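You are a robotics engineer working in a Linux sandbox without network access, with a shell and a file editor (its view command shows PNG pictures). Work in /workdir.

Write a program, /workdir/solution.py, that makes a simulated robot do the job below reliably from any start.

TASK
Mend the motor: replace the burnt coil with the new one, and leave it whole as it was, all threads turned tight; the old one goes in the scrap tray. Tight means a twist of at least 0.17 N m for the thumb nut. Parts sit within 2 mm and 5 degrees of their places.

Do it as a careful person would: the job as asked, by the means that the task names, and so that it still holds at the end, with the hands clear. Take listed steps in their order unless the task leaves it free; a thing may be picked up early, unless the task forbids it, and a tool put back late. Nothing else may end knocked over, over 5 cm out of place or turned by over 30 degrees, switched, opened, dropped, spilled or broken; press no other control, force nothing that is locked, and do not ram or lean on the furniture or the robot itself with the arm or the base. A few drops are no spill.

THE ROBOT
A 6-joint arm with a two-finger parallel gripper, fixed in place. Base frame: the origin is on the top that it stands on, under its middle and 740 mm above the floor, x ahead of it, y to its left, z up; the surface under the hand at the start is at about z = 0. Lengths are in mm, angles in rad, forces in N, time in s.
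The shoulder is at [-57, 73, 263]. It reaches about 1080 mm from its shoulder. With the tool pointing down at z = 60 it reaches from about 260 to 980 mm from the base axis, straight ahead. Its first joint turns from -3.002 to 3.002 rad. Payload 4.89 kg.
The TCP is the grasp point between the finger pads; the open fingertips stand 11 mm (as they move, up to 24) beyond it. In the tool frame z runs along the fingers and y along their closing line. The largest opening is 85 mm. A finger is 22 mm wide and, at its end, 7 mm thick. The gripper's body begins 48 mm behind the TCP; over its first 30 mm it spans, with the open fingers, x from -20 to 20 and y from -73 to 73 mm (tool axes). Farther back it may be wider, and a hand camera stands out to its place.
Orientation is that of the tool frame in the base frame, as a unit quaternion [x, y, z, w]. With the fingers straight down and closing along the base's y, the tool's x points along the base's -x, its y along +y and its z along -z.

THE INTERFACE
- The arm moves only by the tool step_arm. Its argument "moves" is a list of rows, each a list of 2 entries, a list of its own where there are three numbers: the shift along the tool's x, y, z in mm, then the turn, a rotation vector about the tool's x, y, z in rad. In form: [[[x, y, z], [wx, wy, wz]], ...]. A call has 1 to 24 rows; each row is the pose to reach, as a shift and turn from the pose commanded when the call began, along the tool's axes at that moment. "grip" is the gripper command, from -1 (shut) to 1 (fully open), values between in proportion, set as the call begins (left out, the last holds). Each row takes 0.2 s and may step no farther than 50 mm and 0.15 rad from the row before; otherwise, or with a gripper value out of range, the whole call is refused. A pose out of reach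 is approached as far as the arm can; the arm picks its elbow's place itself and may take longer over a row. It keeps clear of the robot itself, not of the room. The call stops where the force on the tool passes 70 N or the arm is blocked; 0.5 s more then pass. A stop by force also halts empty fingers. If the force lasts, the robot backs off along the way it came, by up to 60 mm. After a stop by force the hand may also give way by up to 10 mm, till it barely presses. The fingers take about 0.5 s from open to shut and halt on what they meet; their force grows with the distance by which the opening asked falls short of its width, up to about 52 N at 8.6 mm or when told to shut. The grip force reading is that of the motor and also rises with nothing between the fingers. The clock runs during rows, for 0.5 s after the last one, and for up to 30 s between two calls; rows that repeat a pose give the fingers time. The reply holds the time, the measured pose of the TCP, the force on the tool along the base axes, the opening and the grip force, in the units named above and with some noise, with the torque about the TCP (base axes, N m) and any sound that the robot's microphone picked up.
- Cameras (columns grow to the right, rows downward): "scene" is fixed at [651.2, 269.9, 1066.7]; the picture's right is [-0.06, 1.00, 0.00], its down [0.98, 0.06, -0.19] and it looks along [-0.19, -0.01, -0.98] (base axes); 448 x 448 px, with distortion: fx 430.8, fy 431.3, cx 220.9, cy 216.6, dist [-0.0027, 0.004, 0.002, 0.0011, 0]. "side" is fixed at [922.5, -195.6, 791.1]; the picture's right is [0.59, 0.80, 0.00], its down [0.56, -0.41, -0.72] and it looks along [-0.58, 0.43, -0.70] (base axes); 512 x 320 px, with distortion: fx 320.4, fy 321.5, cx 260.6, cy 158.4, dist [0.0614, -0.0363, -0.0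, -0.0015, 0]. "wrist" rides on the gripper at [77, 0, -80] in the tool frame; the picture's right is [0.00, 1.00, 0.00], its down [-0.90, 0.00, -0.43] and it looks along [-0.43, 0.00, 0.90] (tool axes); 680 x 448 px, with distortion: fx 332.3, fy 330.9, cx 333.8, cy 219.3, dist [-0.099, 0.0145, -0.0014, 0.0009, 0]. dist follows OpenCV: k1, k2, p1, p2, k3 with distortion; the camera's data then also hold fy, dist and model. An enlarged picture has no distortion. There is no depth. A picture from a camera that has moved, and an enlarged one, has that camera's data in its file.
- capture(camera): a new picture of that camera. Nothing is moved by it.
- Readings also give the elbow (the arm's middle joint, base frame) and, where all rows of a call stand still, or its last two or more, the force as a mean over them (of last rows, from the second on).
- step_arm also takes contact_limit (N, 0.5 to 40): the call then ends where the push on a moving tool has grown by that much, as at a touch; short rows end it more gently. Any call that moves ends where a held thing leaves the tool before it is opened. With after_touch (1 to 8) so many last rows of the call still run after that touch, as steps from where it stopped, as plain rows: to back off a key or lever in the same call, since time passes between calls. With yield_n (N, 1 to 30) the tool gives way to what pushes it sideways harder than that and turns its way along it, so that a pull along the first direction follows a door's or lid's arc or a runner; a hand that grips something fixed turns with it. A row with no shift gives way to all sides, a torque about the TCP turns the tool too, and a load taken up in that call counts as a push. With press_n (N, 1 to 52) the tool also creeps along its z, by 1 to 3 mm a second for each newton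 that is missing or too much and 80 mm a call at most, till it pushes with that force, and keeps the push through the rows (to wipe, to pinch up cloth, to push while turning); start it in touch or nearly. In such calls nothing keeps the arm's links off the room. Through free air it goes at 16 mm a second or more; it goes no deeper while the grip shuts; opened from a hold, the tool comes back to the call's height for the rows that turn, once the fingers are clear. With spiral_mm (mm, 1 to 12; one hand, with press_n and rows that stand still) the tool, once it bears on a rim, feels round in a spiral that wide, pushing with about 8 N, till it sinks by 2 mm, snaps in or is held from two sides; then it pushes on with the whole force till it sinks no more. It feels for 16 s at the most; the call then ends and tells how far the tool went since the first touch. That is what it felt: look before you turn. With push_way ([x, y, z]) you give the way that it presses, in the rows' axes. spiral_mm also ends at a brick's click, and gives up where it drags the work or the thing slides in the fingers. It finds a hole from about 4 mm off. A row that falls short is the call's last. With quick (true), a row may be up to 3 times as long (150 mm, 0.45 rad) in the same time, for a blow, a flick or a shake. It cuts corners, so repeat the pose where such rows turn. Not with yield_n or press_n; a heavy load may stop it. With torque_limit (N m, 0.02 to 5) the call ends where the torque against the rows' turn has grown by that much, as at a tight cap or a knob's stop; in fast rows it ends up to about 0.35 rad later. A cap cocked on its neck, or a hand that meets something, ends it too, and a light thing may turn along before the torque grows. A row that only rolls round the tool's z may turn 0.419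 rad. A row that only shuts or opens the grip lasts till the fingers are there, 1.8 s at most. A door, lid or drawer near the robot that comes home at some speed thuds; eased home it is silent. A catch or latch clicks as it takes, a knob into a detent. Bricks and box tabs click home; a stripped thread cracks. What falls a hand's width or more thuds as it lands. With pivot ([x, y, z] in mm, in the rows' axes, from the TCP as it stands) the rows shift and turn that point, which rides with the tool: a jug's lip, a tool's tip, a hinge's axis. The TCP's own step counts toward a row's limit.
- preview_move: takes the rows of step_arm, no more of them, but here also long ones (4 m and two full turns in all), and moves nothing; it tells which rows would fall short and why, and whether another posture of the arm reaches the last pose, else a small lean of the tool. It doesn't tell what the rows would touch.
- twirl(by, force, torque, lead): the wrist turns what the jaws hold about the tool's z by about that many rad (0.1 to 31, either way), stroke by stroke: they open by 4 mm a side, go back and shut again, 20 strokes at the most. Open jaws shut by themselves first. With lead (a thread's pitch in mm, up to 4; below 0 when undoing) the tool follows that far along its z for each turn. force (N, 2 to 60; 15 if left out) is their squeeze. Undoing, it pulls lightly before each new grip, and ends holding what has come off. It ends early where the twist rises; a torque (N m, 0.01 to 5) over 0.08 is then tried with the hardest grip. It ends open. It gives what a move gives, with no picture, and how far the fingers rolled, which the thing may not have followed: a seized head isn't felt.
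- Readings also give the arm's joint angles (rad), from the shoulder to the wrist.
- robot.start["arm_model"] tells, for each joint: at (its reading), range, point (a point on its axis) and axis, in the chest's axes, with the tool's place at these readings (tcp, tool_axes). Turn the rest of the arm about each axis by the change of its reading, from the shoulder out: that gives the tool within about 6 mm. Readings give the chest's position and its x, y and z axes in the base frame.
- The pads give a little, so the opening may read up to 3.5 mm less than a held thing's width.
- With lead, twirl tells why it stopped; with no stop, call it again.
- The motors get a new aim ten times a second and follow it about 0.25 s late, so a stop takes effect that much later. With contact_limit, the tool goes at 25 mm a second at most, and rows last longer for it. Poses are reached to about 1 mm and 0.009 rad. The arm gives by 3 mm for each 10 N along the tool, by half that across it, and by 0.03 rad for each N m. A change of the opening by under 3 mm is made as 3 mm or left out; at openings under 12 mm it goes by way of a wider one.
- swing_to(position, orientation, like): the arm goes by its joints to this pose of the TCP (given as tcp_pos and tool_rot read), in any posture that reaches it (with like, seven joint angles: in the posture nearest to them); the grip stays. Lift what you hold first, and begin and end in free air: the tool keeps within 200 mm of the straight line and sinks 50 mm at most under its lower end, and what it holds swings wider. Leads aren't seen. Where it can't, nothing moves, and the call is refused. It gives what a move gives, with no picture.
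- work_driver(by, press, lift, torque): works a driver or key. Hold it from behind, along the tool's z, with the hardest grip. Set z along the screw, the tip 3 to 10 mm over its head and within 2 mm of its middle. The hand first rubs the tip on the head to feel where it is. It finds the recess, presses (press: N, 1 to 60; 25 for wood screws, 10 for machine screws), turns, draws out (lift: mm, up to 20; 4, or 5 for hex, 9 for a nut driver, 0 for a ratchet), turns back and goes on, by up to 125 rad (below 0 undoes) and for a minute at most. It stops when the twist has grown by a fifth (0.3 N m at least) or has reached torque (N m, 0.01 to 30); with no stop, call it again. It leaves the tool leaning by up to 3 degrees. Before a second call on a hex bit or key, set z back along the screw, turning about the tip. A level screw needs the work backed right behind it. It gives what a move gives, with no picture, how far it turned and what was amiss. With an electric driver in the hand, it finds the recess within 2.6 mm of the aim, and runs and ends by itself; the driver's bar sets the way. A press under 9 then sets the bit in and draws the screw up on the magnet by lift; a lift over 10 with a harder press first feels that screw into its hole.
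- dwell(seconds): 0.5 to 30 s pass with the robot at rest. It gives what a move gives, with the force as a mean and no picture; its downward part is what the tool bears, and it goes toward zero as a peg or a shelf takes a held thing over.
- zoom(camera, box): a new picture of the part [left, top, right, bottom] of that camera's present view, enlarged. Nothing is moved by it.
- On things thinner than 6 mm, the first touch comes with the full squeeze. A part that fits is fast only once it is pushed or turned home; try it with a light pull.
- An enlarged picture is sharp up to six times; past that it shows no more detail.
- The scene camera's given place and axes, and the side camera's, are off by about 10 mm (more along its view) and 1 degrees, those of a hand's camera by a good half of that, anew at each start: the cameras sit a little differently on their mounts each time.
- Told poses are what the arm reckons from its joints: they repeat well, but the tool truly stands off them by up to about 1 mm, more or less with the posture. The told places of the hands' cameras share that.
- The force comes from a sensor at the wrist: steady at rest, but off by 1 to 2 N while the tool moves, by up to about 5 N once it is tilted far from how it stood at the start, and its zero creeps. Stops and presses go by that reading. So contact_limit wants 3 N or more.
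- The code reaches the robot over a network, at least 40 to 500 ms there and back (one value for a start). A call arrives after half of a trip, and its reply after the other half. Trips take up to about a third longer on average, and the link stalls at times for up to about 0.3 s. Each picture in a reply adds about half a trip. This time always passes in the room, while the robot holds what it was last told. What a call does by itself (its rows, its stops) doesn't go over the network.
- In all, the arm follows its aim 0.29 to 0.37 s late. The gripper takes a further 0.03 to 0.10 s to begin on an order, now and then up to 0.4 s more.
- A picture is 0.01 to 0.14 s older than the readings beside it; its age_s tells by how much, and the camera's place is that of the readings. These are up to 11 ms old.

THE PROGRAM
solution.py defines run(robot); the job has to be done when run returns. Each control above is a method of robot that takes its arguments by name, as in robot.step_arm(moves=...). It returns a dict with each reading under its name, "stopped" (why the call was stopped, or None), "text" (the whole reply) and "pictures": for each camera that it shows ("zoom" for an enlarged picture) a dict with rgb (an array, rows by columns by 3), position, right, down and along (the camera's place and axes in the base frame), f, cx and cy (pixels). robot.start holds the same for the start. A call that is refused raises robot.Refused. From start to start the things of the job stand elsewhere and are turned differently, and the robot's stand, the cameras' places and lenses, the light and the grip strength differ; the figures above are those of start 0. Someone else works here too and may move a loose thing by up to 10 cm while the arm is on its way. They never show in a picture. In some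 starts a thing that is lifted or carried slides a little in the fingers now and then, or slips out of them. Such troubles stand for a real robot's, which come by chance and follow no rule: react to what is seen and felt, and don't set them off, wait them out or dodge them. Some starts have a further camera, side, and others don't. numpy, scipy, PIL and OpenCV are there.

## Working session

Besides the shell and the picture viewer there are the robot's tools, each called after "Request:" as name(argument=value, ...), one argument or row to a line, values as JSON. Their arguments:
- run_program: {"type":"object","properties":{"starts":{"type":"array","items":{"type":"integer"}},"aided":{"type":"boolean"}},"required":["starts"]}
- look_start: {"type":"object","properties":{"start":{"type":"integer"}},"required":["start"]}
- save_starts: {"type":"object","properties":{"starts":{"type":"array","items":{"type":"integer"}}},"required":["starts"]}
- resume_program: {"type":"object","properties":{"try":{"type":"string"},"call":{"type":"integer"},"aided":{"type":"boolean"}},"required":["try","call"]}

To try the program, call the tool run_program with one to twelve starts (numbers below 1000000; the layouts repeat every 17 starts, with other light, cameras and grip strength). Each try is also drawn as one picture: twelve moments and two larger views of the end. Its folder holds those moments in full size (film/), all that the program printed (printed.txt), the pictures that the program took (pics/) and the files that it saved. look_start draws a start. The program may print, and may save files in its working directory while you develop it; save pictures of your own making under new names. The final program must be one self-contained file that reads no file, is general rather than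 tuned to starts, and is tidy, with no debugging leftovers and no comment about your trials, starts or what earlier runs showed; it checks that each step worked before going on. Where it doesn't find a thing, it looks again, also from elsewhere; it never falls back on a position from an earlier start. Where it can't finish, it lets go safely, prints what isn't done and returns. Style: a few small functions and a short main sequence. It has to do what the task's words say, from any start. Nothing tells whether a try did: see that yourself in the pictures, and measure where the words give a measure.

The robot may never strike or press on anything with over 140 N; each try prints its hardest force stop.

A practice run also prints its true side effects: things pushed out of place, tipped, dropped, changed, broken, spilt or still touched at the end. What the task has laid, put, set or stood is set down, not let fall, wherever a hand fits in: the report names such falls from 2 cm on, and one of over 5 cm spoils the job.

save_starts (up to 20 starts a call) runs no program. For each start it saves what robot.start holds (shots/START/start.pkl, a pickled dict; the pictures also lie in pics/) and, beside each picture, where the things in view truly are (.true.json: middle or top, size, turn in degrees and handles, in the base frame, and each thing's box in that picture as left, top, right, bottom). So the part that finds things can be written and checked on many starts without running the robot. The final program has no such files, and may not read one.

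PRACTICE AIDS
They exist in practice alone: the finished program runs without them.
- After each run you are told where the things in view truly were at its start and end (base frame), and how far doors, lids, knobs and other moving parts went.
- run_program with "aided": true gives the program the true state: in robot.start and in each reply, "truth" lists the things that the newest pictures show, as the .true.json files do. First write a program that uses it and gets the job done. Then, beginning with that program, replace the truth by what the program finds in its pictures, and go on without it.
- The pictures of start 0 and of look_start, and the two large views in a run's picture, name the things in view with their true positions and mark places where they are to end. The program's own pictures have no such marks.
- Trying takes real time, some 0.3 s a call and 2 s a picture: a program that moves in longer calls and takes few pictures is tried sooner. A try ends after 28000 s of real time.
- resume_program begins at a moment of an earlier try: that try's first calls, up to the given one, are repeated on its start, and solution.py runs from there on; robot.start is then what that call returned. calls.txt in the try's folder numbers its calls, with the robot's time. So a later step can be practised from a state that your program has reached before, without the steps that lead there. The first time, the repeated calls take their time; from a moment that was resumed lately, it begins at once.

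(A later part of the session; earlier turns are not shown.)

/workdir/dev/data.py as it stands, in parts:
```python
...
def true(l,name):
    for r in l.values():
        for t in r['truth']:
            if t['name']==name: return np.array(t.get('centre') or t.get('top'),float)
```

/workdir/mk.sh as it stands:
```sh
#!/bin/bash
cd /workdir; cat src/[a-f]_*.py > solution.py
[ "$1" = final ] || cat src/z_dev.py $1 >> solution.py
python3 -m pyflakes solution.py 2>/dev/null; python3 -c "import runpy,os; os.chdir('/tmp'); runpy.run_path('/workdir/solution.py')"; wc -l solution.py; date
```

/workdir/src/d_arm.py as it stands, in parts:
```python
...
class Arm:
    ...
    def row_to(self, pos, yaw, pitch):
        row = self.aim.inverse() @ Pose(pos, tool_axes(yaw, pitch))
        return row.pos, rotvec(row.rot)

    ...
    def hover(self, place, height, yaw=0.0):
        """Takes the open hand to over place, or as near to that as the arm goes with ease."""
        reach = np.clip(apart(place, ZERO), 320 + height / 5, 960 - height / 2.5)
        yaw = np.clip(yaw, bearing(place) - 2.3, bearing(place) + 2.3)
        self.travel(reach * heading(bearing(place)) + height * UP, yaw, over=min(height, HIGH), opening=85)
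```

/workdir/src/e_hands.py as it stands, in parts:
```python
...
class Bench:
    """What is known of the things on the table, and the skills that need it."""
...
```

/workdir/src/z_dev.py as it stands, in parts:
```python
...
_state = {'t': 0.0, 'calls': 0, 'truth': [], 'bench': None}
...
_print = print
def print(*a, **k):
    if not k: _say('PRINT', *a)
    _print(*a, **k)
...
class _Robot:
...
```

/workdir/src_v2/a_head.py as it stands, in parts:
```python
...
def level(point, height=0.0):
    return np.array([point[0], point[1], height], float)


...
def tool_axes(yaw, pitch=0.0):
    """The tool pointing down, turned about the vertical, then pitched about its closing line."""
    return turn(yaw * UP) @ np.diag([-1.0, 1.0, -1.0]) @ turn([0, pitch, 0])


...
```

```bash
cd /workdir && ./mk.sh dev/drops.py && cat > dev/sum.sh <<'EOF'
#!/bin/bash
# usage: sum.sh RUN  -> troubles per start
for d in /workdir/runs/$1_start*; do echo "== $(basename $d)"; grep -E 'PRINT|DROP|CRASH|Error|descend short|passed its limit|crack' $d/log.txt | cut -c1-${2:-150}; done
EOF
chmod +x dev/sum.sh
```

```text
1248 solution.py
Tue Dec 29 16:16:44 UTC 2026
```

Request:
run_program(
  starts=[0,3,6,7],
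  aided=true,
)

```text
start 0: the program ran to its end; ended at 1151 s after 567 calls; force stops 0; side effects: none; picture: runs/028_start0/film.png
truly, at the start (base frame, mm): new coil middle [461.0, 218.0, 20.0], turned 20.0 degrees; motor cover middle [300.0, 200.0, 81.0], turned 0.0 degrees; thumb nut middle [254.0, 200.0, 93.0], turned 0.0 degrees; thumb nut middle [346.0, 200.0, 93.0], turned 0.0 degrees; fan propeller middle [299.0, 214.0, 134.0], turned 0.0 degrees; burnt coil middle [300.0, 200.0, 58.0], turned 0.0 degrees; motor scrap top [699.0, 188.0, 4.0], turned -34.0 degrees; fan motor leaflet middle [252.0, 496.0, 133.0], turned -10.0 degrees
truly, at the end (base frame, mm): new coil middle [300.0, 200.0, 58.0], turned 16.0 degrees; motor cover middle [300.0, 200.0, 81.0], turned 0.0 degrees; thumb nut middle [254.0, 200.0, 93.0], turned -14.0 degrees; thumb nut middle [346.0, 200.0, 93.0], turned -115.0 degrees; fan propeller middle [299.0, 214.0, 134.0], turned 0.0 degrees; burnt coil middle [699.0, 188.0, 24.0], turned 2.0 degrees; motor scrap top [699.0, 188.0, 4.0], turned -34.0 degrees; scrap tray middle [699.0, 188.0, 13.0], turned -34.0 degrees; washer rest middle [660.0, -40.0, 7.0], turned -9.0 degrees; rotor stand middle [490.0, 310.0, 8.0], turned 0.0 degrees
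Trouble: the thumb nut slipped out of the fingers.
Trouble: the cover slipped out of the fingers.
Trouble: the burnt coil slipped out of the fingers.
Trouble: the thumb nut slipped out of the fingers.
Trouble: the thumb nut slipped out of the fingers.
The motor is mended.

start 3: the program ran to its end; ended at 1025 s after 545 calls; force stops 0; side effects: none; picture: runs/028_start3/film.png
truly, at the start (base frame, mm): new coil middle [528.0, 122.0, 20.0], turned -177.0 degrees; motor cover middle [350.0, 200.0, 81.0], turned 0.0 degrees; thumb nut middle [304.0, 200.0, 93.0], turned 0.0 degrees; thumb nut middle [396.0, 200.0, 93.0], turned 0.0 degrees; fan propeller middle [349.0, 214.0, 134.0], turned 0.0 degrees; burnt coil middle [350.0, 200.0, 58.0], turned 0.0 degrees; motor scrap top [701.0, 248.0, 4.0], turned -13.0 degrees; fan motor leaflet middle [350.0, 522.0, 133.0], turned -8.0 degrees; rotor stand middle [540.0, 310.0, 8.0], turned 0.0 degrees
truly, at the end (base frame, mm): new coil middle [351.0, 200.0, 58.0], turned -175.0 degrees; motor cover middle [350.0, 200.0, 81.0], turned 0.0 degrees; thumb nut middle [304.0, 200.0, 93.0], turned 20.0 degrees; thumb nut middle [396.0, 200.0, 93.0], turned 150.0 degrees; fan propeller middle [349.0, 214.0, 134.0], turned 0.0 degrees; burnt coil middle [702.0, 249.0, 24.0], turned -6.0 degrees; motor scrap top [701.0, 248.0, 4.0], turned -13.0 degrees; scrap tray middle [701.0, 248.0, 13.0], turned -13.0 degrees; rotor stand middle [540.0, 310.0, 8.0], turned 0.0 degrees; washer rest middle [710.0, -40.0, 7.0], turned -9.0 degrees
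Trouble: the thumb nut slipped out of the fingers.
Trouble: the thumb nut slipped out of the fingers.
Trouble: the burnt coil slipped out of the fingers.
Trouble: the new coil slipped out of the fingers.
The motor is mended.

start 6: the program ran to its end; ended at 193 s after 119 calls; force stops 0; side effects: none; picture: runs/028_start6/film.png
truly, at the start (base frame, mm): new coil middle [616.0, 134.0, 20.0], turned 125.0 degrees; motor cover middle [450.0, 150.0, 81.0], turned 0.0 degrees; thumb nut middle [404.0, 150.0, 93.0], turned 0.0 degrees; thumb nut middle [496.0, 150.0, 93.0], turned 0.0 degrees; fan propeller middle [449.0, 164.0, 134.0], turned 0.0 degrees; burnt coil middle [450.0, 150.0, 58.0], turned 0.0 degrees; motor scrap top [799.0, 277.0, 4.0], turned -11.0 degrees; fan motor leaflet middle [364.0, 459.0, 133.0], turned -13.0 degrees
truly, at the end (base frame, mm): 
Trouble: the thumb nut slipped out of the fingers.
Trouble: the arm was stopped on its way.
Trouble: the arm was stopped on its way.
Trouble: the arm was stopped on its way.
Trouble: the arm was stopped on its way.
Trouble: the arm was stopped on its way.
Trouble: the arm was stopped on its way.
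Trouble: the arm was stopped on its way.
Trouble: the arm was stopped on its way.
Trouble: the arm was stopped on its way.
Trouble: the arm was stopped on its way.
Trouble: the arm was stopped on its way.
Trouble: the arm was stopped on its way.
Trouble: the arm was stopped on its way.
Trouble: the arm was stopped on its way.
Trouble: the arm was stopped on its way.
Not done: taking off a thumb nut; taking off a thumb nut; taking off the cover; scrapping the burnt coil; fitting the new coil; fitting the cover; fitting a thumb nut; fitting a thumb nut; tightening the thumb nuts; fitting the propeller; checking the scrap tray.

start 7: the program ran to its end; ended at 777 s after 397 calls; force stops 1, the hardest at 140 N; side effects: none; picture: runs/028_start7/film.png
truly, at the start (base frame, mm): new coil middle [532.0, 238.0, 20.0], turned 112.0 degrees; motor cover middle [450.0, 100.0, 81.0], turned 0.0 degrees; thumb nut middle [404.0, 100.0, 93.0], turned 0.0 degrees; thumb nut middle [496.0, 100.0, 93.0], turned 0.0 degrees; fan propeller middle [449.0, 114.0, 134.0], turned 0.0 degrees; burnt coil middle [450.0, 100.0, 58.0], turned 0.0 degrees; motor scrap top [752.0, 57.0, 4.0], turned -7.0 degrees; fan motor leaflet middle [452.0, 401.0, 133.0], turned -3.0 degrees
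truly, at the end (base frame, mm): 
Trouble: the propeller slipped out of the fingers.
Trouble: the thumb nut slipped out of the fingers.
Trouble: the thumb nut slipped out of the fingers.
Trouble: the cover slipped out of the fingers.
Trouble: the cover was not found.
Trouble: the arm was stopped on its way.
Trouble: the arm was stopped on its way.
Trouble: the cover was not found.
Trouble: the hand met something on its way to the cover.
Trouble: the cover slipped out of the fingers.
Trouble: the hand met something on its way to the cover.
Not done: taking off the cover; scrapping the burnt coil; fitting the new coil; fitting the cover; fitting a thumb nut; fitting a thumb nut; tightening the thumb nuts; fitting the propeller; checking the scrap tray.
```

```bash
cd /workdir; grep -A22 'DROP' runs/028_start6/log.txt | cut -c1-260; grep -E 'examine|DROP|grasp|PRINT' runs/028_start{0,3}/log.txt | grep -A3 DROP | grep -v PRINT | cut -c12-250
```

```text
 133.4 #70 DROP thumb nut [406.2 140.4 176.9]
 134.6 #71    step 3 {'grip': -0.2} [411.0, 126.7, 177.9] j6 -2.213 F [-0.6, 0.2, 0.0] Tz -0.02 w 33.5  ['heard: thud']
 135.7 #72    step 1 {'grip': -1.0} [410.9, 126.7, 177.9] j6 -2.222 F [-0.4, 0.6, 0.1] Tz -0.01 w 0.0  
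 135.7 #72 PRINT Trouble: the thumb nut slipped out of the fingers.
 136.8 #73    step 1 {'grip': -0.2} [410.9, 126.7, 177.8] j6 -2.222 F [-0.6, 0.3, -0.1] Tz -0.01 w 34.0  
 138.7 #74    step 6 {} [410.5, 126.8, 217.0] j6 -2.222 F [-0.2, 0.0, 0.0] Tz -0.01 w 34.0  
 139.9 #75    step 3 {} [410.3, 126.9, 285.1] j6 -2.22 F [-0.3, -0.1, 0.0] Tz -0.01 w 34.0  
 144.2 #76    step 18 {'grip': 1.0} [479.1, 0.8, 340.1] j6 -0.326 F [-0.5, 0.0, 0.1] Tz -0.01 w 85.2  
 146.4 #78    step 7 {'grip': 1.0} [410.4, 216.9, 285.1] j6 0.22 F [-0.1, -0.2, 0.4] Tz -0.01 w 85.2  
 148.4 #80    step 6 {'grip': 1.0} [410.9, 56.9, 285.7] j6 -0.23 F [-0.3, 0.1, 0.5] Tz 0.01 w 85.2  
 148.4 #81   sight thumb nut [79, 81] [433.63  82.16   9.4 ] tilt 90.0 yaw 178.8 0.11; [415.83  82.07   9.23] tilt 90.0 yaw -179.4 0.06
 148.4 #81   sight thumb nut [79, 81] [370.79 115.35  36.64] tilt 90.0 yaw 93.8 0.14; [426.5   83.58  37.31] tilt 90.0 yaw 90.3 0.04
 148.4 #81  examine thumb nut None mid None TRUE 
 153.8 #82    step 4 {'grip': 1.0} [411.2, 127.4, 340.1] j6 -0.019 F [-0.4, -0.2, 0.0] Tz -0.01 w 85.2  
 153.8 #83   sight thumb nut [83] [ 456.82 -125.67   15.9 ] tilt 180.0 yaw 7.1 0.86; [539.55 374.4   16.02] tilt 180.0 yaw -2.2 0.52; [483.86 387.49  15.95] tilt 180.0 yaw 6.4 0.51
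 153.8 #83   sight thumb nut [83] [529.23 168.33  37.52] tilt 90.0 yaw -4.6 0.27; [449.57 198.07  37.38] tilt 90.0 yaw -167.5 0.24; [384.63 198.    37.12] tilt 90.0 yaw 176.6 0.23
 153.8 #83   sight thumb nut [83] [495.73 142.76  87.02] tilt 40.7 yaw 179.8 0.83; [458.57 169.22  89.29] tilt 40.7 yaw 10.9 0.41; [388.58 147.98  97.26] tilt 90.0 yaw 92.9 0.34
 160.3 #84    step 6 {'grip': 1.0} [455.8, -35.6, 285.6] j6 -0.436 F [-0.7, 0.1, 0.4] Tz 0.0 w 85.2  
 162.3 #86    step 6 {'grip': 1.0} [456.7, -196.1, 285.5] j6 -0.77 F [-0.8, 0.4, 0.6] Tz 0.0 w 85.2  
 162.3 #87   sight thumb nut [85, 87] [ 456.92 -124.81   16.26] tilt 180.0 yaw 2.3 0.79
 162.3 #87  examine thumb nut [ 456.95 -124.8    16.1 ] tilt 180.0 yaw 2.9 mid [ 456.95 -124.8     8.05] TRUE 
 162.3 #88  grasp thumb nut [ 446.6 -124.8   27.5] [  0.   -31.51]
 165.5 #89    step 6 {'grip': -0.25} [422.8, -124.7, 185.2] j6 -0.937 F [0.2, 0.5, 0.6] Tz -0.05 w 32.5  
art0/log.txt: 154.7 #70 DROP thumb nut [352.5 177.8 177.3]
art0/log.txt: 171.5 #81  examine thumb nut None mid None TRUE [393.0, -124.0, 10.0] tilt 42 yaw 166.0 z [-7.0, 27.0] | [346.0, 200.0, 93.0] tilt 0 yaw 0.0 z [85.0, 101.0]
art0/log.txt: 184.5 #87  examine thumb nut [ 389.69 -119.9     4.24] tilt 40.7 yaw 46.1 mid [ 393.47 -123.54   10.34] TRUE [393.0, -124.0, 10.0] tilt 42 yaw 166.0 z [-7.0, 27.0] | [346.0, 200.0, 93.0] tilt 0 yaw 0.0 z [85.0, 101.0]

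art0/log.txt: 346.1 #159 DROP cover [373.1 173.8 195.8]
art0/log.txt: 360.9 #170  examine cover None mid None TRUE [364.0, 108.0, 23.0] tilt 10 yaw 73.0 z [-6.0, 52.0]
art0/log.txt: 371.6 #176  examine cover [364.17 111.5    5.93] tilt 10.4 yaw 72.7 mid [363.96 108.35  23.2 ] TRUE [364.0, 108.0, 23.0] tilt 10 yaw 73.0 z [-6.0, 52.0]

art0/log.txt: 429.8 #203 DROP burnt coil [299.9 200.  202.3]
art0/log.txt: 442.7 #212  examine scrap tray [699.81 188.37  -0.  ] tilt 0.0 yaw -34.3 mid [699.81 188.37  12.5 ] TRUE [699.0, 188.0, 13.0] tilt 0 yaw -34.0 z [0.0, 25.0]
art0/log.txt: 449.0 #216  examine burnt coil None mid None TRUE [300.0, 201.0, 58.0] tilt 0 yaw 2.0 z [38.0, 78.0]

art0/log.txt: 647.5 #322 DROP thumb nut [365.4 174.5 177.9]
art0/log.txt: 663.0 #333  examine thumb nut None mid None TRUE [365.0, 175.0, 38.0] tilt 0 yaw -66.0 z [30.0, 46.0] | [490.0, 161.0, 8.0] tilt 0 yaw -113.0 z [0.0, 16.0]
art0/log.txt: 676.3 #339  examine thumb nut [365.02 175.71  30.22] tilt 0.0 yaw 0.6 mid [365.02 175.71  38.27] TRUE [365.0, 175.0, 38.0] tilt 0 yaw -66.0 z [30.0, 46.0] | [490.0, 161.0, 8.0] tilt 0 yaw -113.0 z [0.0, 16.0]

art3/log.txt: 144.6 #70 DROP thumb nut [327.1 190.2 177.5]
art3/log.txt: 160.5 #81  examine thumb nut None mid None TRUE [326.0, 191.0, 93.0] tilt 0 yaw 35.0 z [85.0, 101.0] | [396.0, 200.0, 93.0] tilt 0 yaw 0.0 z [85.0, 101.0]
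art3/log.txt: 172.8 #87  examine thumb nut [326.78 191.5   85.26] tilt 0.0 yaw 0.3 mid [326.78 191.5   93.31] TRUE [326.0, 191.0, 93.0] tilt 0 yaw 35.0 z [85.0, 101.0] | [396.0, 200.0, 93.0] tilt 0 yaw 0.0 z [85.0, 101.0]

art3/log.txt: 188.2 #96 DROP thumb nut [326.6 191.7 178.2]
art3/log.txt: 201.9 #107  examine thumb nut None mid None TRUE [326.0, 191.0, 93.0] tilt 0 yaw 41.0 z [85.0, 101.0] | [396.0, 200.0, 93.0] tilt 0 yaw 0.0 z [85.0, 101.0]
art3/log.txt: 215.7 #113  examine thumb nut [326.58 191.67  85.57] tilt 0.0 yaw 11.5 mid [326.58 191.67  93.62] TRUE [326.0, 191.0, 93.0] tilt 0 yaw 41.0 z [85.0, 101.0] | [396.0, 200.0, 93.0] tilt 0 yaw 0.0 z [85.0, 101.0]

art3/log.txt: 397.6 #201 DROP burnt coil [441.2 212.7 201.9]
art3/log.txt: 409.2 #210  examine scrap tray [701.53 248.72  -0.  ] tilt 0.0 yaw -13.5 mid [701.53 248.72  12.5 ] TRUE [701.0, 248.0, 13.0] tilt 0 yaw -13.0 z [0.0, 25.0]
art3/log.txt: 414.3 #214  examine burnt coil None mid None TRUE [553.0, 194.0, 20.0] tilt 0 yaw -6.0 z [0.0, 40.0]

art3/log.txt: 494.1 #266 DROP new coil [527.5 122.9 104.6]
art3/log.txt: 508.5 #277  examine new coil None mid None TRUE [527.0, 121.0, 20.0] tilt 0 yaw -175.0 z [0.0, 40.0]
art3/log.txt: 516.3 #283  examine new coil [527.17 121.87  -0.  ] tilt 0.0 yaw 6.5 mid [527.17 121.87  19.5 ] TRUE [527.0, 121.0, 20.0] tilt 0 yaw -175.0 z [0.0, 40.0]
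```

```bash
cd /workdir && sed -n '/DROP cover/,$p' runs/028_start7/log.txt | grep -v sight | grep -E 'examine|DROP|grasp|PRINT|stopped in|short' | cut -c1-250
```

```text
 370.7 #207 DROP cover [511.4  57.3 194.4]
 373.2 #209 PRINT Trouble: the cover slipped out of the fingers.
 383.5 #218  examine cover None mid None TRUE 
 450.5 #243  examine cover None mid None TRUE 
 450.5 #243 PRINT Trouble: the cover was not found.
 462.7 #251  examine cover None mid None TRUE 
 528.0 #273    step 10 {'grip': 1.0} [554.4, 525.7, 304.6] j6 -0.96 F [-0.4, -1.6, -0.3] Tz 0.04 w 85.2 stopped in row 10: the force on the tool passed its limit at 140 N (th 
 528.0 #273 PRINT Trouble: the arm was stopped on its way.
 534.8 #276 PRINT Trouble: the arm was stopped on its way.
 543.2 #284  examine cover None mid None TRUE 
 602.4 #305 PRINT Trouble: the cover was not found.
 615.2 #313  examine cover None mid None TRUE 
 651.3 #327  examine cover None mid None TRUE 
 673.5 #337  examine cover [632.16 -35.82  35.1 ] tilt 180.0 yaw -158.2 mid [632.16 -35.82  17.55] TRUE 
 673.5 #338  grasp cover [623.47 -39.28  27.7 ] [ 21.77 -28.65]
 680.4 #342    step 17 {'contact_limit': 5} [609.4, -45.5, 60.3] j6 -0.812 F [0.4, 0.1, -0.9] Tz 0.03 w 30.5 stopped in row 6: the force on the tool changed by as much as was aske 
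 680.4 #342 PRINT Trouble: the hand met something on its way to the cover.
 691.4 #351  examine cover [637.22 -29.36  35.1 ] tilt 180.0 yaw -156.3 mid [637.22 -29.36  17.55] TRUE [637.0, -29.0, 18.0] tilt 180 yaw 24.0 z [0.0, 35.0]
 691.4 #352  grasp cover [651.74 -22.97  24.32] [23.74 54.43]
 705.2 #360    step 4 {} [651.8, -22.9, 123.8] j6 -0.323 F [-0.5, 0.4, -0.1] Tz -0.06 w 0.0 stopped in row 4: the held thing left the tool; the commanded pose is  
 705.2 #360 PRINT Trouble: the cover slipped out of the fingers.
 716.9 #369  examine cover None mid None TRUE [609.0, -39.0, 18.0] tilt 180 yaw 21.0 z [0.0, 35.0]
 767.1 #389  examine cover [608.88 -38.87  35.1 ] tilt 180.0 yaw 21.3 mid [608.88 -38.87  17.55] TRUE [609.0, -39.0, 18.0] tilt 180 yaw 21.0 z [0.0, 35.0]
 767.1 #390  grasp cover [599.38 -42.57  27.58] [ 21.29 -31.51]
 774.3 #394    step 16 {'contact_limit': 5} [582.9, -49.4, 57.2] j6 -0.848 F [0.3, -0.4, -0.3] Tz 0.11 w 30.0 stopped in row 6: the force on the tool changed by as much as was aske 
 774.3 #394 PRINT Trouble: the hand met something on its way to the cover.
 777.1 #396 PRINT Not done: taking off the cover; scrapping the burnt coil; fitting the new coil; fitting the cover; fitting a thumb nut; fitting a thumb nut; tightening the thumb nuts; fitting the propeller; checking the scrap tray.
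```

```bash
cd /workdir && grep -B9 -A5 'at 140 N' runs/028_start7/log.txt | cut -c1-260; sed -n '/grasp thumb nut \[ 446.6/,$p' runs/028_start6/log.txt | head -12 | cut -c1-260; ls runs/028_start7/film
```

```text
 513.3 #268    step 14 {'grip': 1.0} [499.9, 0.3, 399.7] j6 1.258 F [0.9, 0.8, -0.5] Tz 0.01 w 85.2  
 513.3 #269   sight cover [269] [655.25 -28.27   0.84] tilt 0.0 yaw 58.3 0.41; [578.19 -69.    -1.76] tilt 0.0 yaw 85.3 0.37; [650.23 -11.1   34.77] tilt 180.0 yaw 71.8 0.33
 513.3 #269   sight cover [269] [491.7  130.02  25.33] tilt 0.0 yaw 149.4 0.27; [417.4  129.43  59.96] tilt 180.0 yaw 147.0 0.19; [435.54 148.34  24.87] tilt 0.0 yaw 90.3 0.16
 513.3 #269   sight cover [269] [437.17  84.4   61.5 ] tilt 0.0 yaw 148.8 0.29; [470.17  85.31  97.03] tilt 180.0 yaw 28.7 0.25; [489.12  80.09  97.61] tilt 180.0 yaw 153.2 0.25
 519.6 #270    step 13 {'grip': 1.0} [474.0, 155.9, 399.5] j6 -0.012 F [0.5, 0.2, -0.3] Tz 0.0 w 85.2  
 522.9 #271    step 13 {'grip': 1.0} [449.8, 299.9, 400.0] j6 -1.185 F [0.5, -0.1, -0.6] Tz 0.01 w 85.2  
 522.9 #272   sight cover [272] [665.57 575.95  34.89] tilt 180.0 yaw 106.0 0.59; [283.2  685.63  35.05] tilt 180.0 yaw 156.4 0.41; [265.09 605.21  35.32] tilt 180.0 yaw 130.0 0.35
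 522.9 #272   sight cover [272] [520.57 182.22  60.27] tilt 180.0 yaw -174.1 0.17; [433.   158.76  25.1 ] tilt 0.0 yaw 29.6 0.17; [463.02 155.81  25.26] tilt 0.0 yaw 82.6 0.13
 522.9 #272   sight cover [272] [431.94 164.41  63.1 ] tilt 0.0 yaw 29.5 0.20; [457.15 170.14  98.07] tilt 180.0 yaw 164.5 0.11
 528.0 #273    step 10 {'grip': 1.0} [554.4, 525.7, 304.6] j6 -0.96 F [-0.4, -1.6, -0.3] Tz 0.04 w 85.2 stopped in row 10: the force on the tool passed its limit at 140 N (th 
 528.0 #273 PRINT Trouble: the arm was stopped on its way.
 528.9 #274    step 1 {'grip': 1.0} [553.8, 525.0, 304.5] j6 -0.958 F [0.3, -1.1, -0.5] Tz 0.04 w 85.2  
 530.8 #275    step 6 {} [552.6, 523.5, 345.0] j6 -0.962 F [0.5, 0.6, -0.4] Tz 0.02 w 85.2  
 534.8 #276    step 16 {'grip': 1.0} [478.6, -50.0, 348.8] j6 -0.431 F [0.8, 0.4, 0.4] Tz 0.0 w 85.2  
 534.8 #276 PRINT Trouble: the arm was stopped on its way.
 162.3 #88  grasp thumb nut [ 446.6 -124.8   27.5] [  0.   -31.51]
 165.5 #89    step 6 {'grip': -0.25} [422.8, -124.7, 185.2] j6 -0.937 F [0.2, 0.5, 0.6] Tz -0.05 w 32.5  
 166.6 #90    step 4 {'grip': -0.25} [422.6, -124.6, 148.5] j6 -0.937 F [-0.1, 1.0, 0.7] Tz -0.09 w 32.5  
 166.6 #90 PRINT Trouble: the arm was stopped on its way.
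 167.7 #91    step 1 {'grip': 0.0} [422.6, -124.6, 148.4] j6 -0.937 F [-0.4, 0.9, 0.4] Tz -0.08 w 42.0  
 168.9 #92    step 6 {} [414.4, -124.0, 161.9] j6 -0.967 F [0.2, 0.5, -0.2] Tz -0.07 w 42.5  
 168.9 #92 PRINT Trouble: the arm was stopped on its way.
 170.0 #93    step 1 {'grip': 0.24} [414.3, -124.0, 161.8] j6 -0.967 F [0.0, 0.8, -0.1] Tz -0.09 w 52.0  
 170.9 #94    step 6 {} [414.3, -124.0, 161.8] j6 -0.967 F [0.2, 0.6, 0.0] Tz -0.08 w 52.0  
 170.9 #94 PRINT Trouble: the arm was stopped on its way.
 171.9 #95    step 1 {'grip': 0.46} [414.3, -124.0, 161.8] j6 -0.967 F [0.1, 0.6, 0.2] Tz -0.07 w 62.0  
 172.8 #96    step 6 {} [414.3, -124.0, 161.8] j6 -0.967 F [0.0, 0.7, 0.1] Tz -0.09 w 62.0  
00_0s.png
01_25s.png
02_63s.png
03_88s.png
04_135s.png
05_172s.png
06_243s.png
07_303s.png
08_424s.png
09_531s.png
10_701s.png
11_777s.png
```

View /workdir/runs/028_start7/film.png

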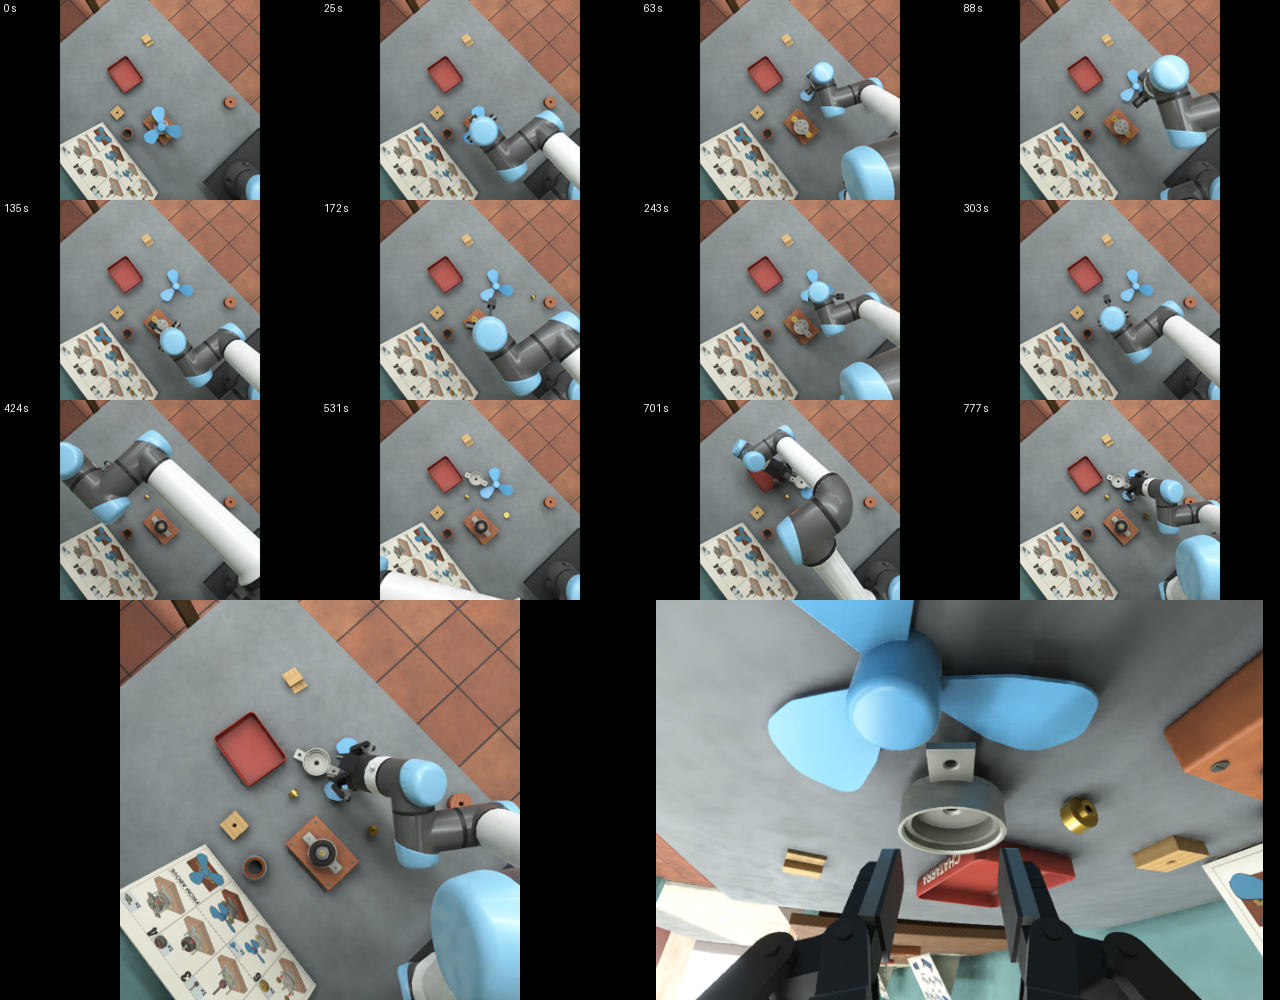

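```bash
cd /workdir && cat > dev/x3.py <<'EOF'

def run(robot):
    r=_Robot(robot); b=Bench(r); arm=b.arm; _state['bench']=b; _state['limit']=5000
    _print([ (k, np.round(v['point'])) if isinstance(v,dict) else k for k,v in enumerate(robot.start['arm_model'].get('joints',[]))] or robot.start['arm_model'])
    arm.hover((500,0),300); why={}
    for pitch,z in ((-0.55,27),(1.0,25),(1.45,60)):
        _print('pitch',pitch,'   yaws -150..150 by 30')
        for x in (330,380,430,480,530,600,700,800):
            out=''
            for yaw in np.radians(np.arange(-150,151,30)):
                pos=np.array([x,0,z],float); back=pos-45*tool_axes(yaw,pitch)[:,2]
                rows=[arm.row_to(level(back,185),yaw/2,0),arm.row_to(level(back,185),yaw,pitch),arm.row_to(back,yaw,pitch),arm.row_to(pos,yaw,pitch)]
                try: t=robot.preview_move(moves=np.array(rows).tolist())['text']
                except robot.Refused as e: t='fall short refused '+str(e)
                bad='fall short' in t
                out+='x' if bad else '.'
                if bad and len(why)<5: why.setdefault(''.join(c for c in t[:90] if not c.isdigit()),t[:420])
            _print(x,out)
    for t in why.values(): _print(t)
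EOF
./mk.sh dev/x3.py
```

```text
1238 solution.py
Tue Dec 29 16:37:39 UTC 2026
```

Request:
run_program(
  starts=[6],
  aided=true,
)

```text
start 6: the program ran to its end; ended at 19 s after 265 calls; force stops 0; side effects: none; picture: runs/029_start6/film.png
truly, at the start (base frame, mm): new coil middle [616.0, 134.0, 20.0], turned 125.0 degrees; motor cover middle [450.0, 150.0, 81.0], turned 0.0 degrees; thumb nut middle [404.0, 150.0, 93.0], turned 0.0 degrees; thumb nut middle [496.0, 150.0, 93.0], turned 0.0 degrees; fan propeller middle [449.0, 164.0, 134.0], turned 0.0 degrees; burnt coil middle [450.0, 150.0, 58.0], turned 0.0 degrees; motor scrap top [799.0, 277.0, 4.0], turned -11.0 degrees; fan motor leaflet middle [364.0, 459.0, 133.0], turned -13.0 degrees
truly, at the end (base frame, mm): new coil middle [616.0, 134.0, 20.0], turned 125.0 degrees; motor cover middle [450.0, 150.0, 81.0], turned 0.0 degrees; thumb nut middle [404.0, 150.0, 93.0], turned 0.0 degrees; thumb nut middle [496.0, 150.0, 93.0], turned 0.0 degrees; fan propeller middle [449.0, 164.0, 134.0], turned 0.0 degrees; motor scrap top [799.0, 277.0, 4.0], turned -11.0 degrees; pivot block middle [310.0, -170.0, 15.0], turned -14.0 degrees; rotor stand middle [640.0, 260.0, 8.0], turned 0.0 degrees; washer rest middle [810.0, -90.0, 7.0], turned -9.0 degrees
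{'at': [0.73391, -0.1508, 0.0, 1.89316, 1.74184, 1.57184, 0.73513], 'range': [[-2.96706, 2.96706], [-1.65806, 1.95477], [0.0, 0.0], [0.03491, 2.86234], [-1.15192, 4.76475], [-2.96706, 2.96706], [-3.05433, 3.05433]], 'point': [[60.0, 0.0, 0.0], [-32.4, 102.5, 0.0], [-32.4, 102.5, 0.0], [7.9, -37.6, 420.2], [294.7, 221.1, 353.3], [209.6, 315.4, 353.3], [283.9, 382.3, 253.2]], 'axis': [[0.0, 0.0, 1.0], [-0.6698, 0.7425, 0.0], [0.0, 0.0, 0.0], [-0.6698, 0.7425, 0.0], [0.6698, -0.7425, 0.0], [-0.7425, -0.6698, 0.0006], [0.0002, -0.0012, -1.0]], 'slides': [False, False, False, False, False, False, False], 'tcp': [284.0, 382.1, 111.1], 'tool_axes': [[-1.0, 0.0012, -0.0002], [0.0012, 1.0, -0.0012], [0.0002, -0.0012, -1.0]]}
pitch -0.55    yaws -150..150 by 30
330 ...xxxxx..x
380 ...xxxx...x
430 ....xxx....
480 .....x.....
530 ...........
600 ...........
700 ...........
800 ...........
pitch 1.0    yaws -150..150 by 30
330 xx.......xx
380 x........xx
430 x.........x
480 x.........x
530 x..........
600 ...........
700 .....x.....
800 ...xxxx....
pitch 1.45    yaws -150..150 by 30
330 xx.......xx
380 x........xx
430 x........xx
480 x........xx
530 x........xx
600 .........xx
700 ....xxx..x.
800 ...xxxxx.x.
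would fall short: row 2, 3, 4 (row 2: the arm would meet the robot's body; short by 0.0 mm and 0.332 rad; no clear posture reaches the last pose from here; it does with the tool turned by [-0.105, 0.192, -0.14] rad about the base axes)
would fall short: row 2, 3, 4 (row 2: joint 6 at its end (1 is at the shoulder); short by 1.0 mm and 0.087 rad; another posture of the arm reaches the last pose)
would fall short: row 3, 4 (row 3: the arm would meet the robot's body; short by 55.0 mm and 0.0 rad; another posture of the arm reaches the last pose)
would fall short: row 3, 4 (row 3: joint 6 at its end (1 is at the shoulder); short by 100.0 mm and 0.017 rad; another posture of the arm reaches the last pose)
would fall short: row 3, 4 (row 3: the arm would meet the robot's body; short by 120.0 mm and 0.0 rad; no clear posture reaches the last pose from here; it does with the tool turned by [-0.192, 0.105, -0.14] rad about the base axes)
```

```bash
cd /workdir && ls shots | tr '\n' ' '; ls shots/7 shots/7/pics; python3 - <<'EOF'
import json,glob,pickle,numpy as np
for k in range(17):
    T={}
    for f in glob.glob(f'/workdir/shots/{k}/**/*.true.json',recursive=True):
        d=json.load(open(f)); d=d if isinstance(d,list) else d.get('things',d)
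        for t in d: T[t['name']]=t
    g=lambda n:np.array(T[n].get('centre',T[n].get('middle')))[:2]
    try:
        M=g('motor cover'); s=pickle.load(open(f'/workdir/shots/{k}/start.pkl','rb'))
        L=T['fan motor leaflet']; y=np.radians(L.get('yaw',0)); R=np.array([[np.cos(y),-np.sin(y)],[np.sin(y),np.cos(y)]])
        c=[(g('fan motor leaflet')-M+R@np.array(v)).round() for v in((-210,-96),(210,-96))]
        print(k,M,'leaf',g('fan motor leaflet')-M,L.get('yaw'),'front corners',c[0],c[1],'coil',g('new coil')-M,'tray',g('scrap tray')-M if 'scrap tray' in T else None,'tcp',np.round(s['tcp_pos']))
    except Exception as e: print(k,repr(e),list(T))
EOF
```

```text
0 1 10 11 12 13 14 15 16 2 3 4 5 6 7 8 9 shots/7:
pics
start.pkl

shots/7/pics:
000_scene.json
000_scene.png
000_scene.true.json
000_side.json
000_side.png
000_side.true.json
000_wrist.json
000_wrist.png
000_wrist.true.json
0 [300. 200.] leaf [-48. 296.] -10.0 front corners [-271.  238.] [142. 165.] coil [161.  18.] tray None tcp [254. 562. 378.]
1 KeyError('fan motor leaflet') ['new coil', 'motor cover', 'thumb nut', 'fan propeller', 'burnt coil', 'motor scrap', 'pivot block']
2 KeyError('fan motor leaflet') ['new coil', 'motor cover', 'thumb nut', 'fan propeller', 'burnt coil', 'motor scrap', 'rotor stand']
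3 [350. 200.] leaf [  0. 322.] -8.0 front corners [-221.  256.] [195. 198.] coil [178. -78.] tray None tcp [411. 357. 417.]
4 KeyError('fan motor leaflet') ['new coil', 'motor cover', 'thumb nut', 'fan propeller', 'burnt coil', 'motor scrap', 'rotor stand', 'scrap tray', 'washer rest']
5 [400. 250.] leaf [-118.  253.] 12.0 front corners [-303.  115.] [107. 203.] coil [ 199. -171.] tray None tcp [201. 409. 418.]
6 [450. 150.] leaf [-86. 309.] -13.0 front corners [-312.  263.] [ 97. 168.] coil [166. -16.] tray None tcp [284. 382. 374.]
7 [450. 100.] leaf [  2. 301.] -3.0 front corners [-213.  216.] [207. 194.] coil [ 82. 138.] tray None tcp [346. 449. 355.]
8 KeyError('fan motor leaflet') ['new coil', 'motor cover', 'thumb nut', 'fan propeller', 'burnt coil', 'motor scrap']
9 [400. 200.] leaf [ -4. 351.] 1.0 front corners [-212.  251.] [208. 259.] coil [ 210. -138.] tray None tcp [188. 467. 431.]
10 [500. 150.] leaf [ -1. 303.] 8.0 front corners [-196.  179.] [220. 237.] coil [182. -31.] tray None tcp [383. 266. 392.]
11 KeyError('fan motor leaflet') ['new coil', 'motor cover', 'thumb nut', 'fan propeller', 'burnt coil', 'motor scrap', 'rotor stand', 'scrap tray']
12 KeyError('fan motor leaflet') ['new coil', 'motor cover', 'thumb nut', 'fan propeller', 'burnt coil', 'motor scrap']
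13 [350. 250.] leaf [-73. 310.] 11.0 front corners [-261.  176.] [151. 256.] coil [ 162. -192.] tray [264. -65.] tcp [480. 415. 330.]
14 KeyError('fan motor leaflet') ['new coil', 'motor cover', 'thumb nut', 'fan propeller', 'burnt coil', 'motor scrap', 'pivot block']
15 KeyError('fan motor leaflet') ['new coil', 'motor cover', 'thumb nut', 'fan propeller', 'burnt coil', 'motor scrap', 'scrap tray', 'washer rest', 'rotor stand']
16 KeyError('fan motor leaflet') ['new coil', 'motor cover', 'thumb nut', 'fan propeller', 'burnt coil', 'motor scrap', 'pivot block']
```

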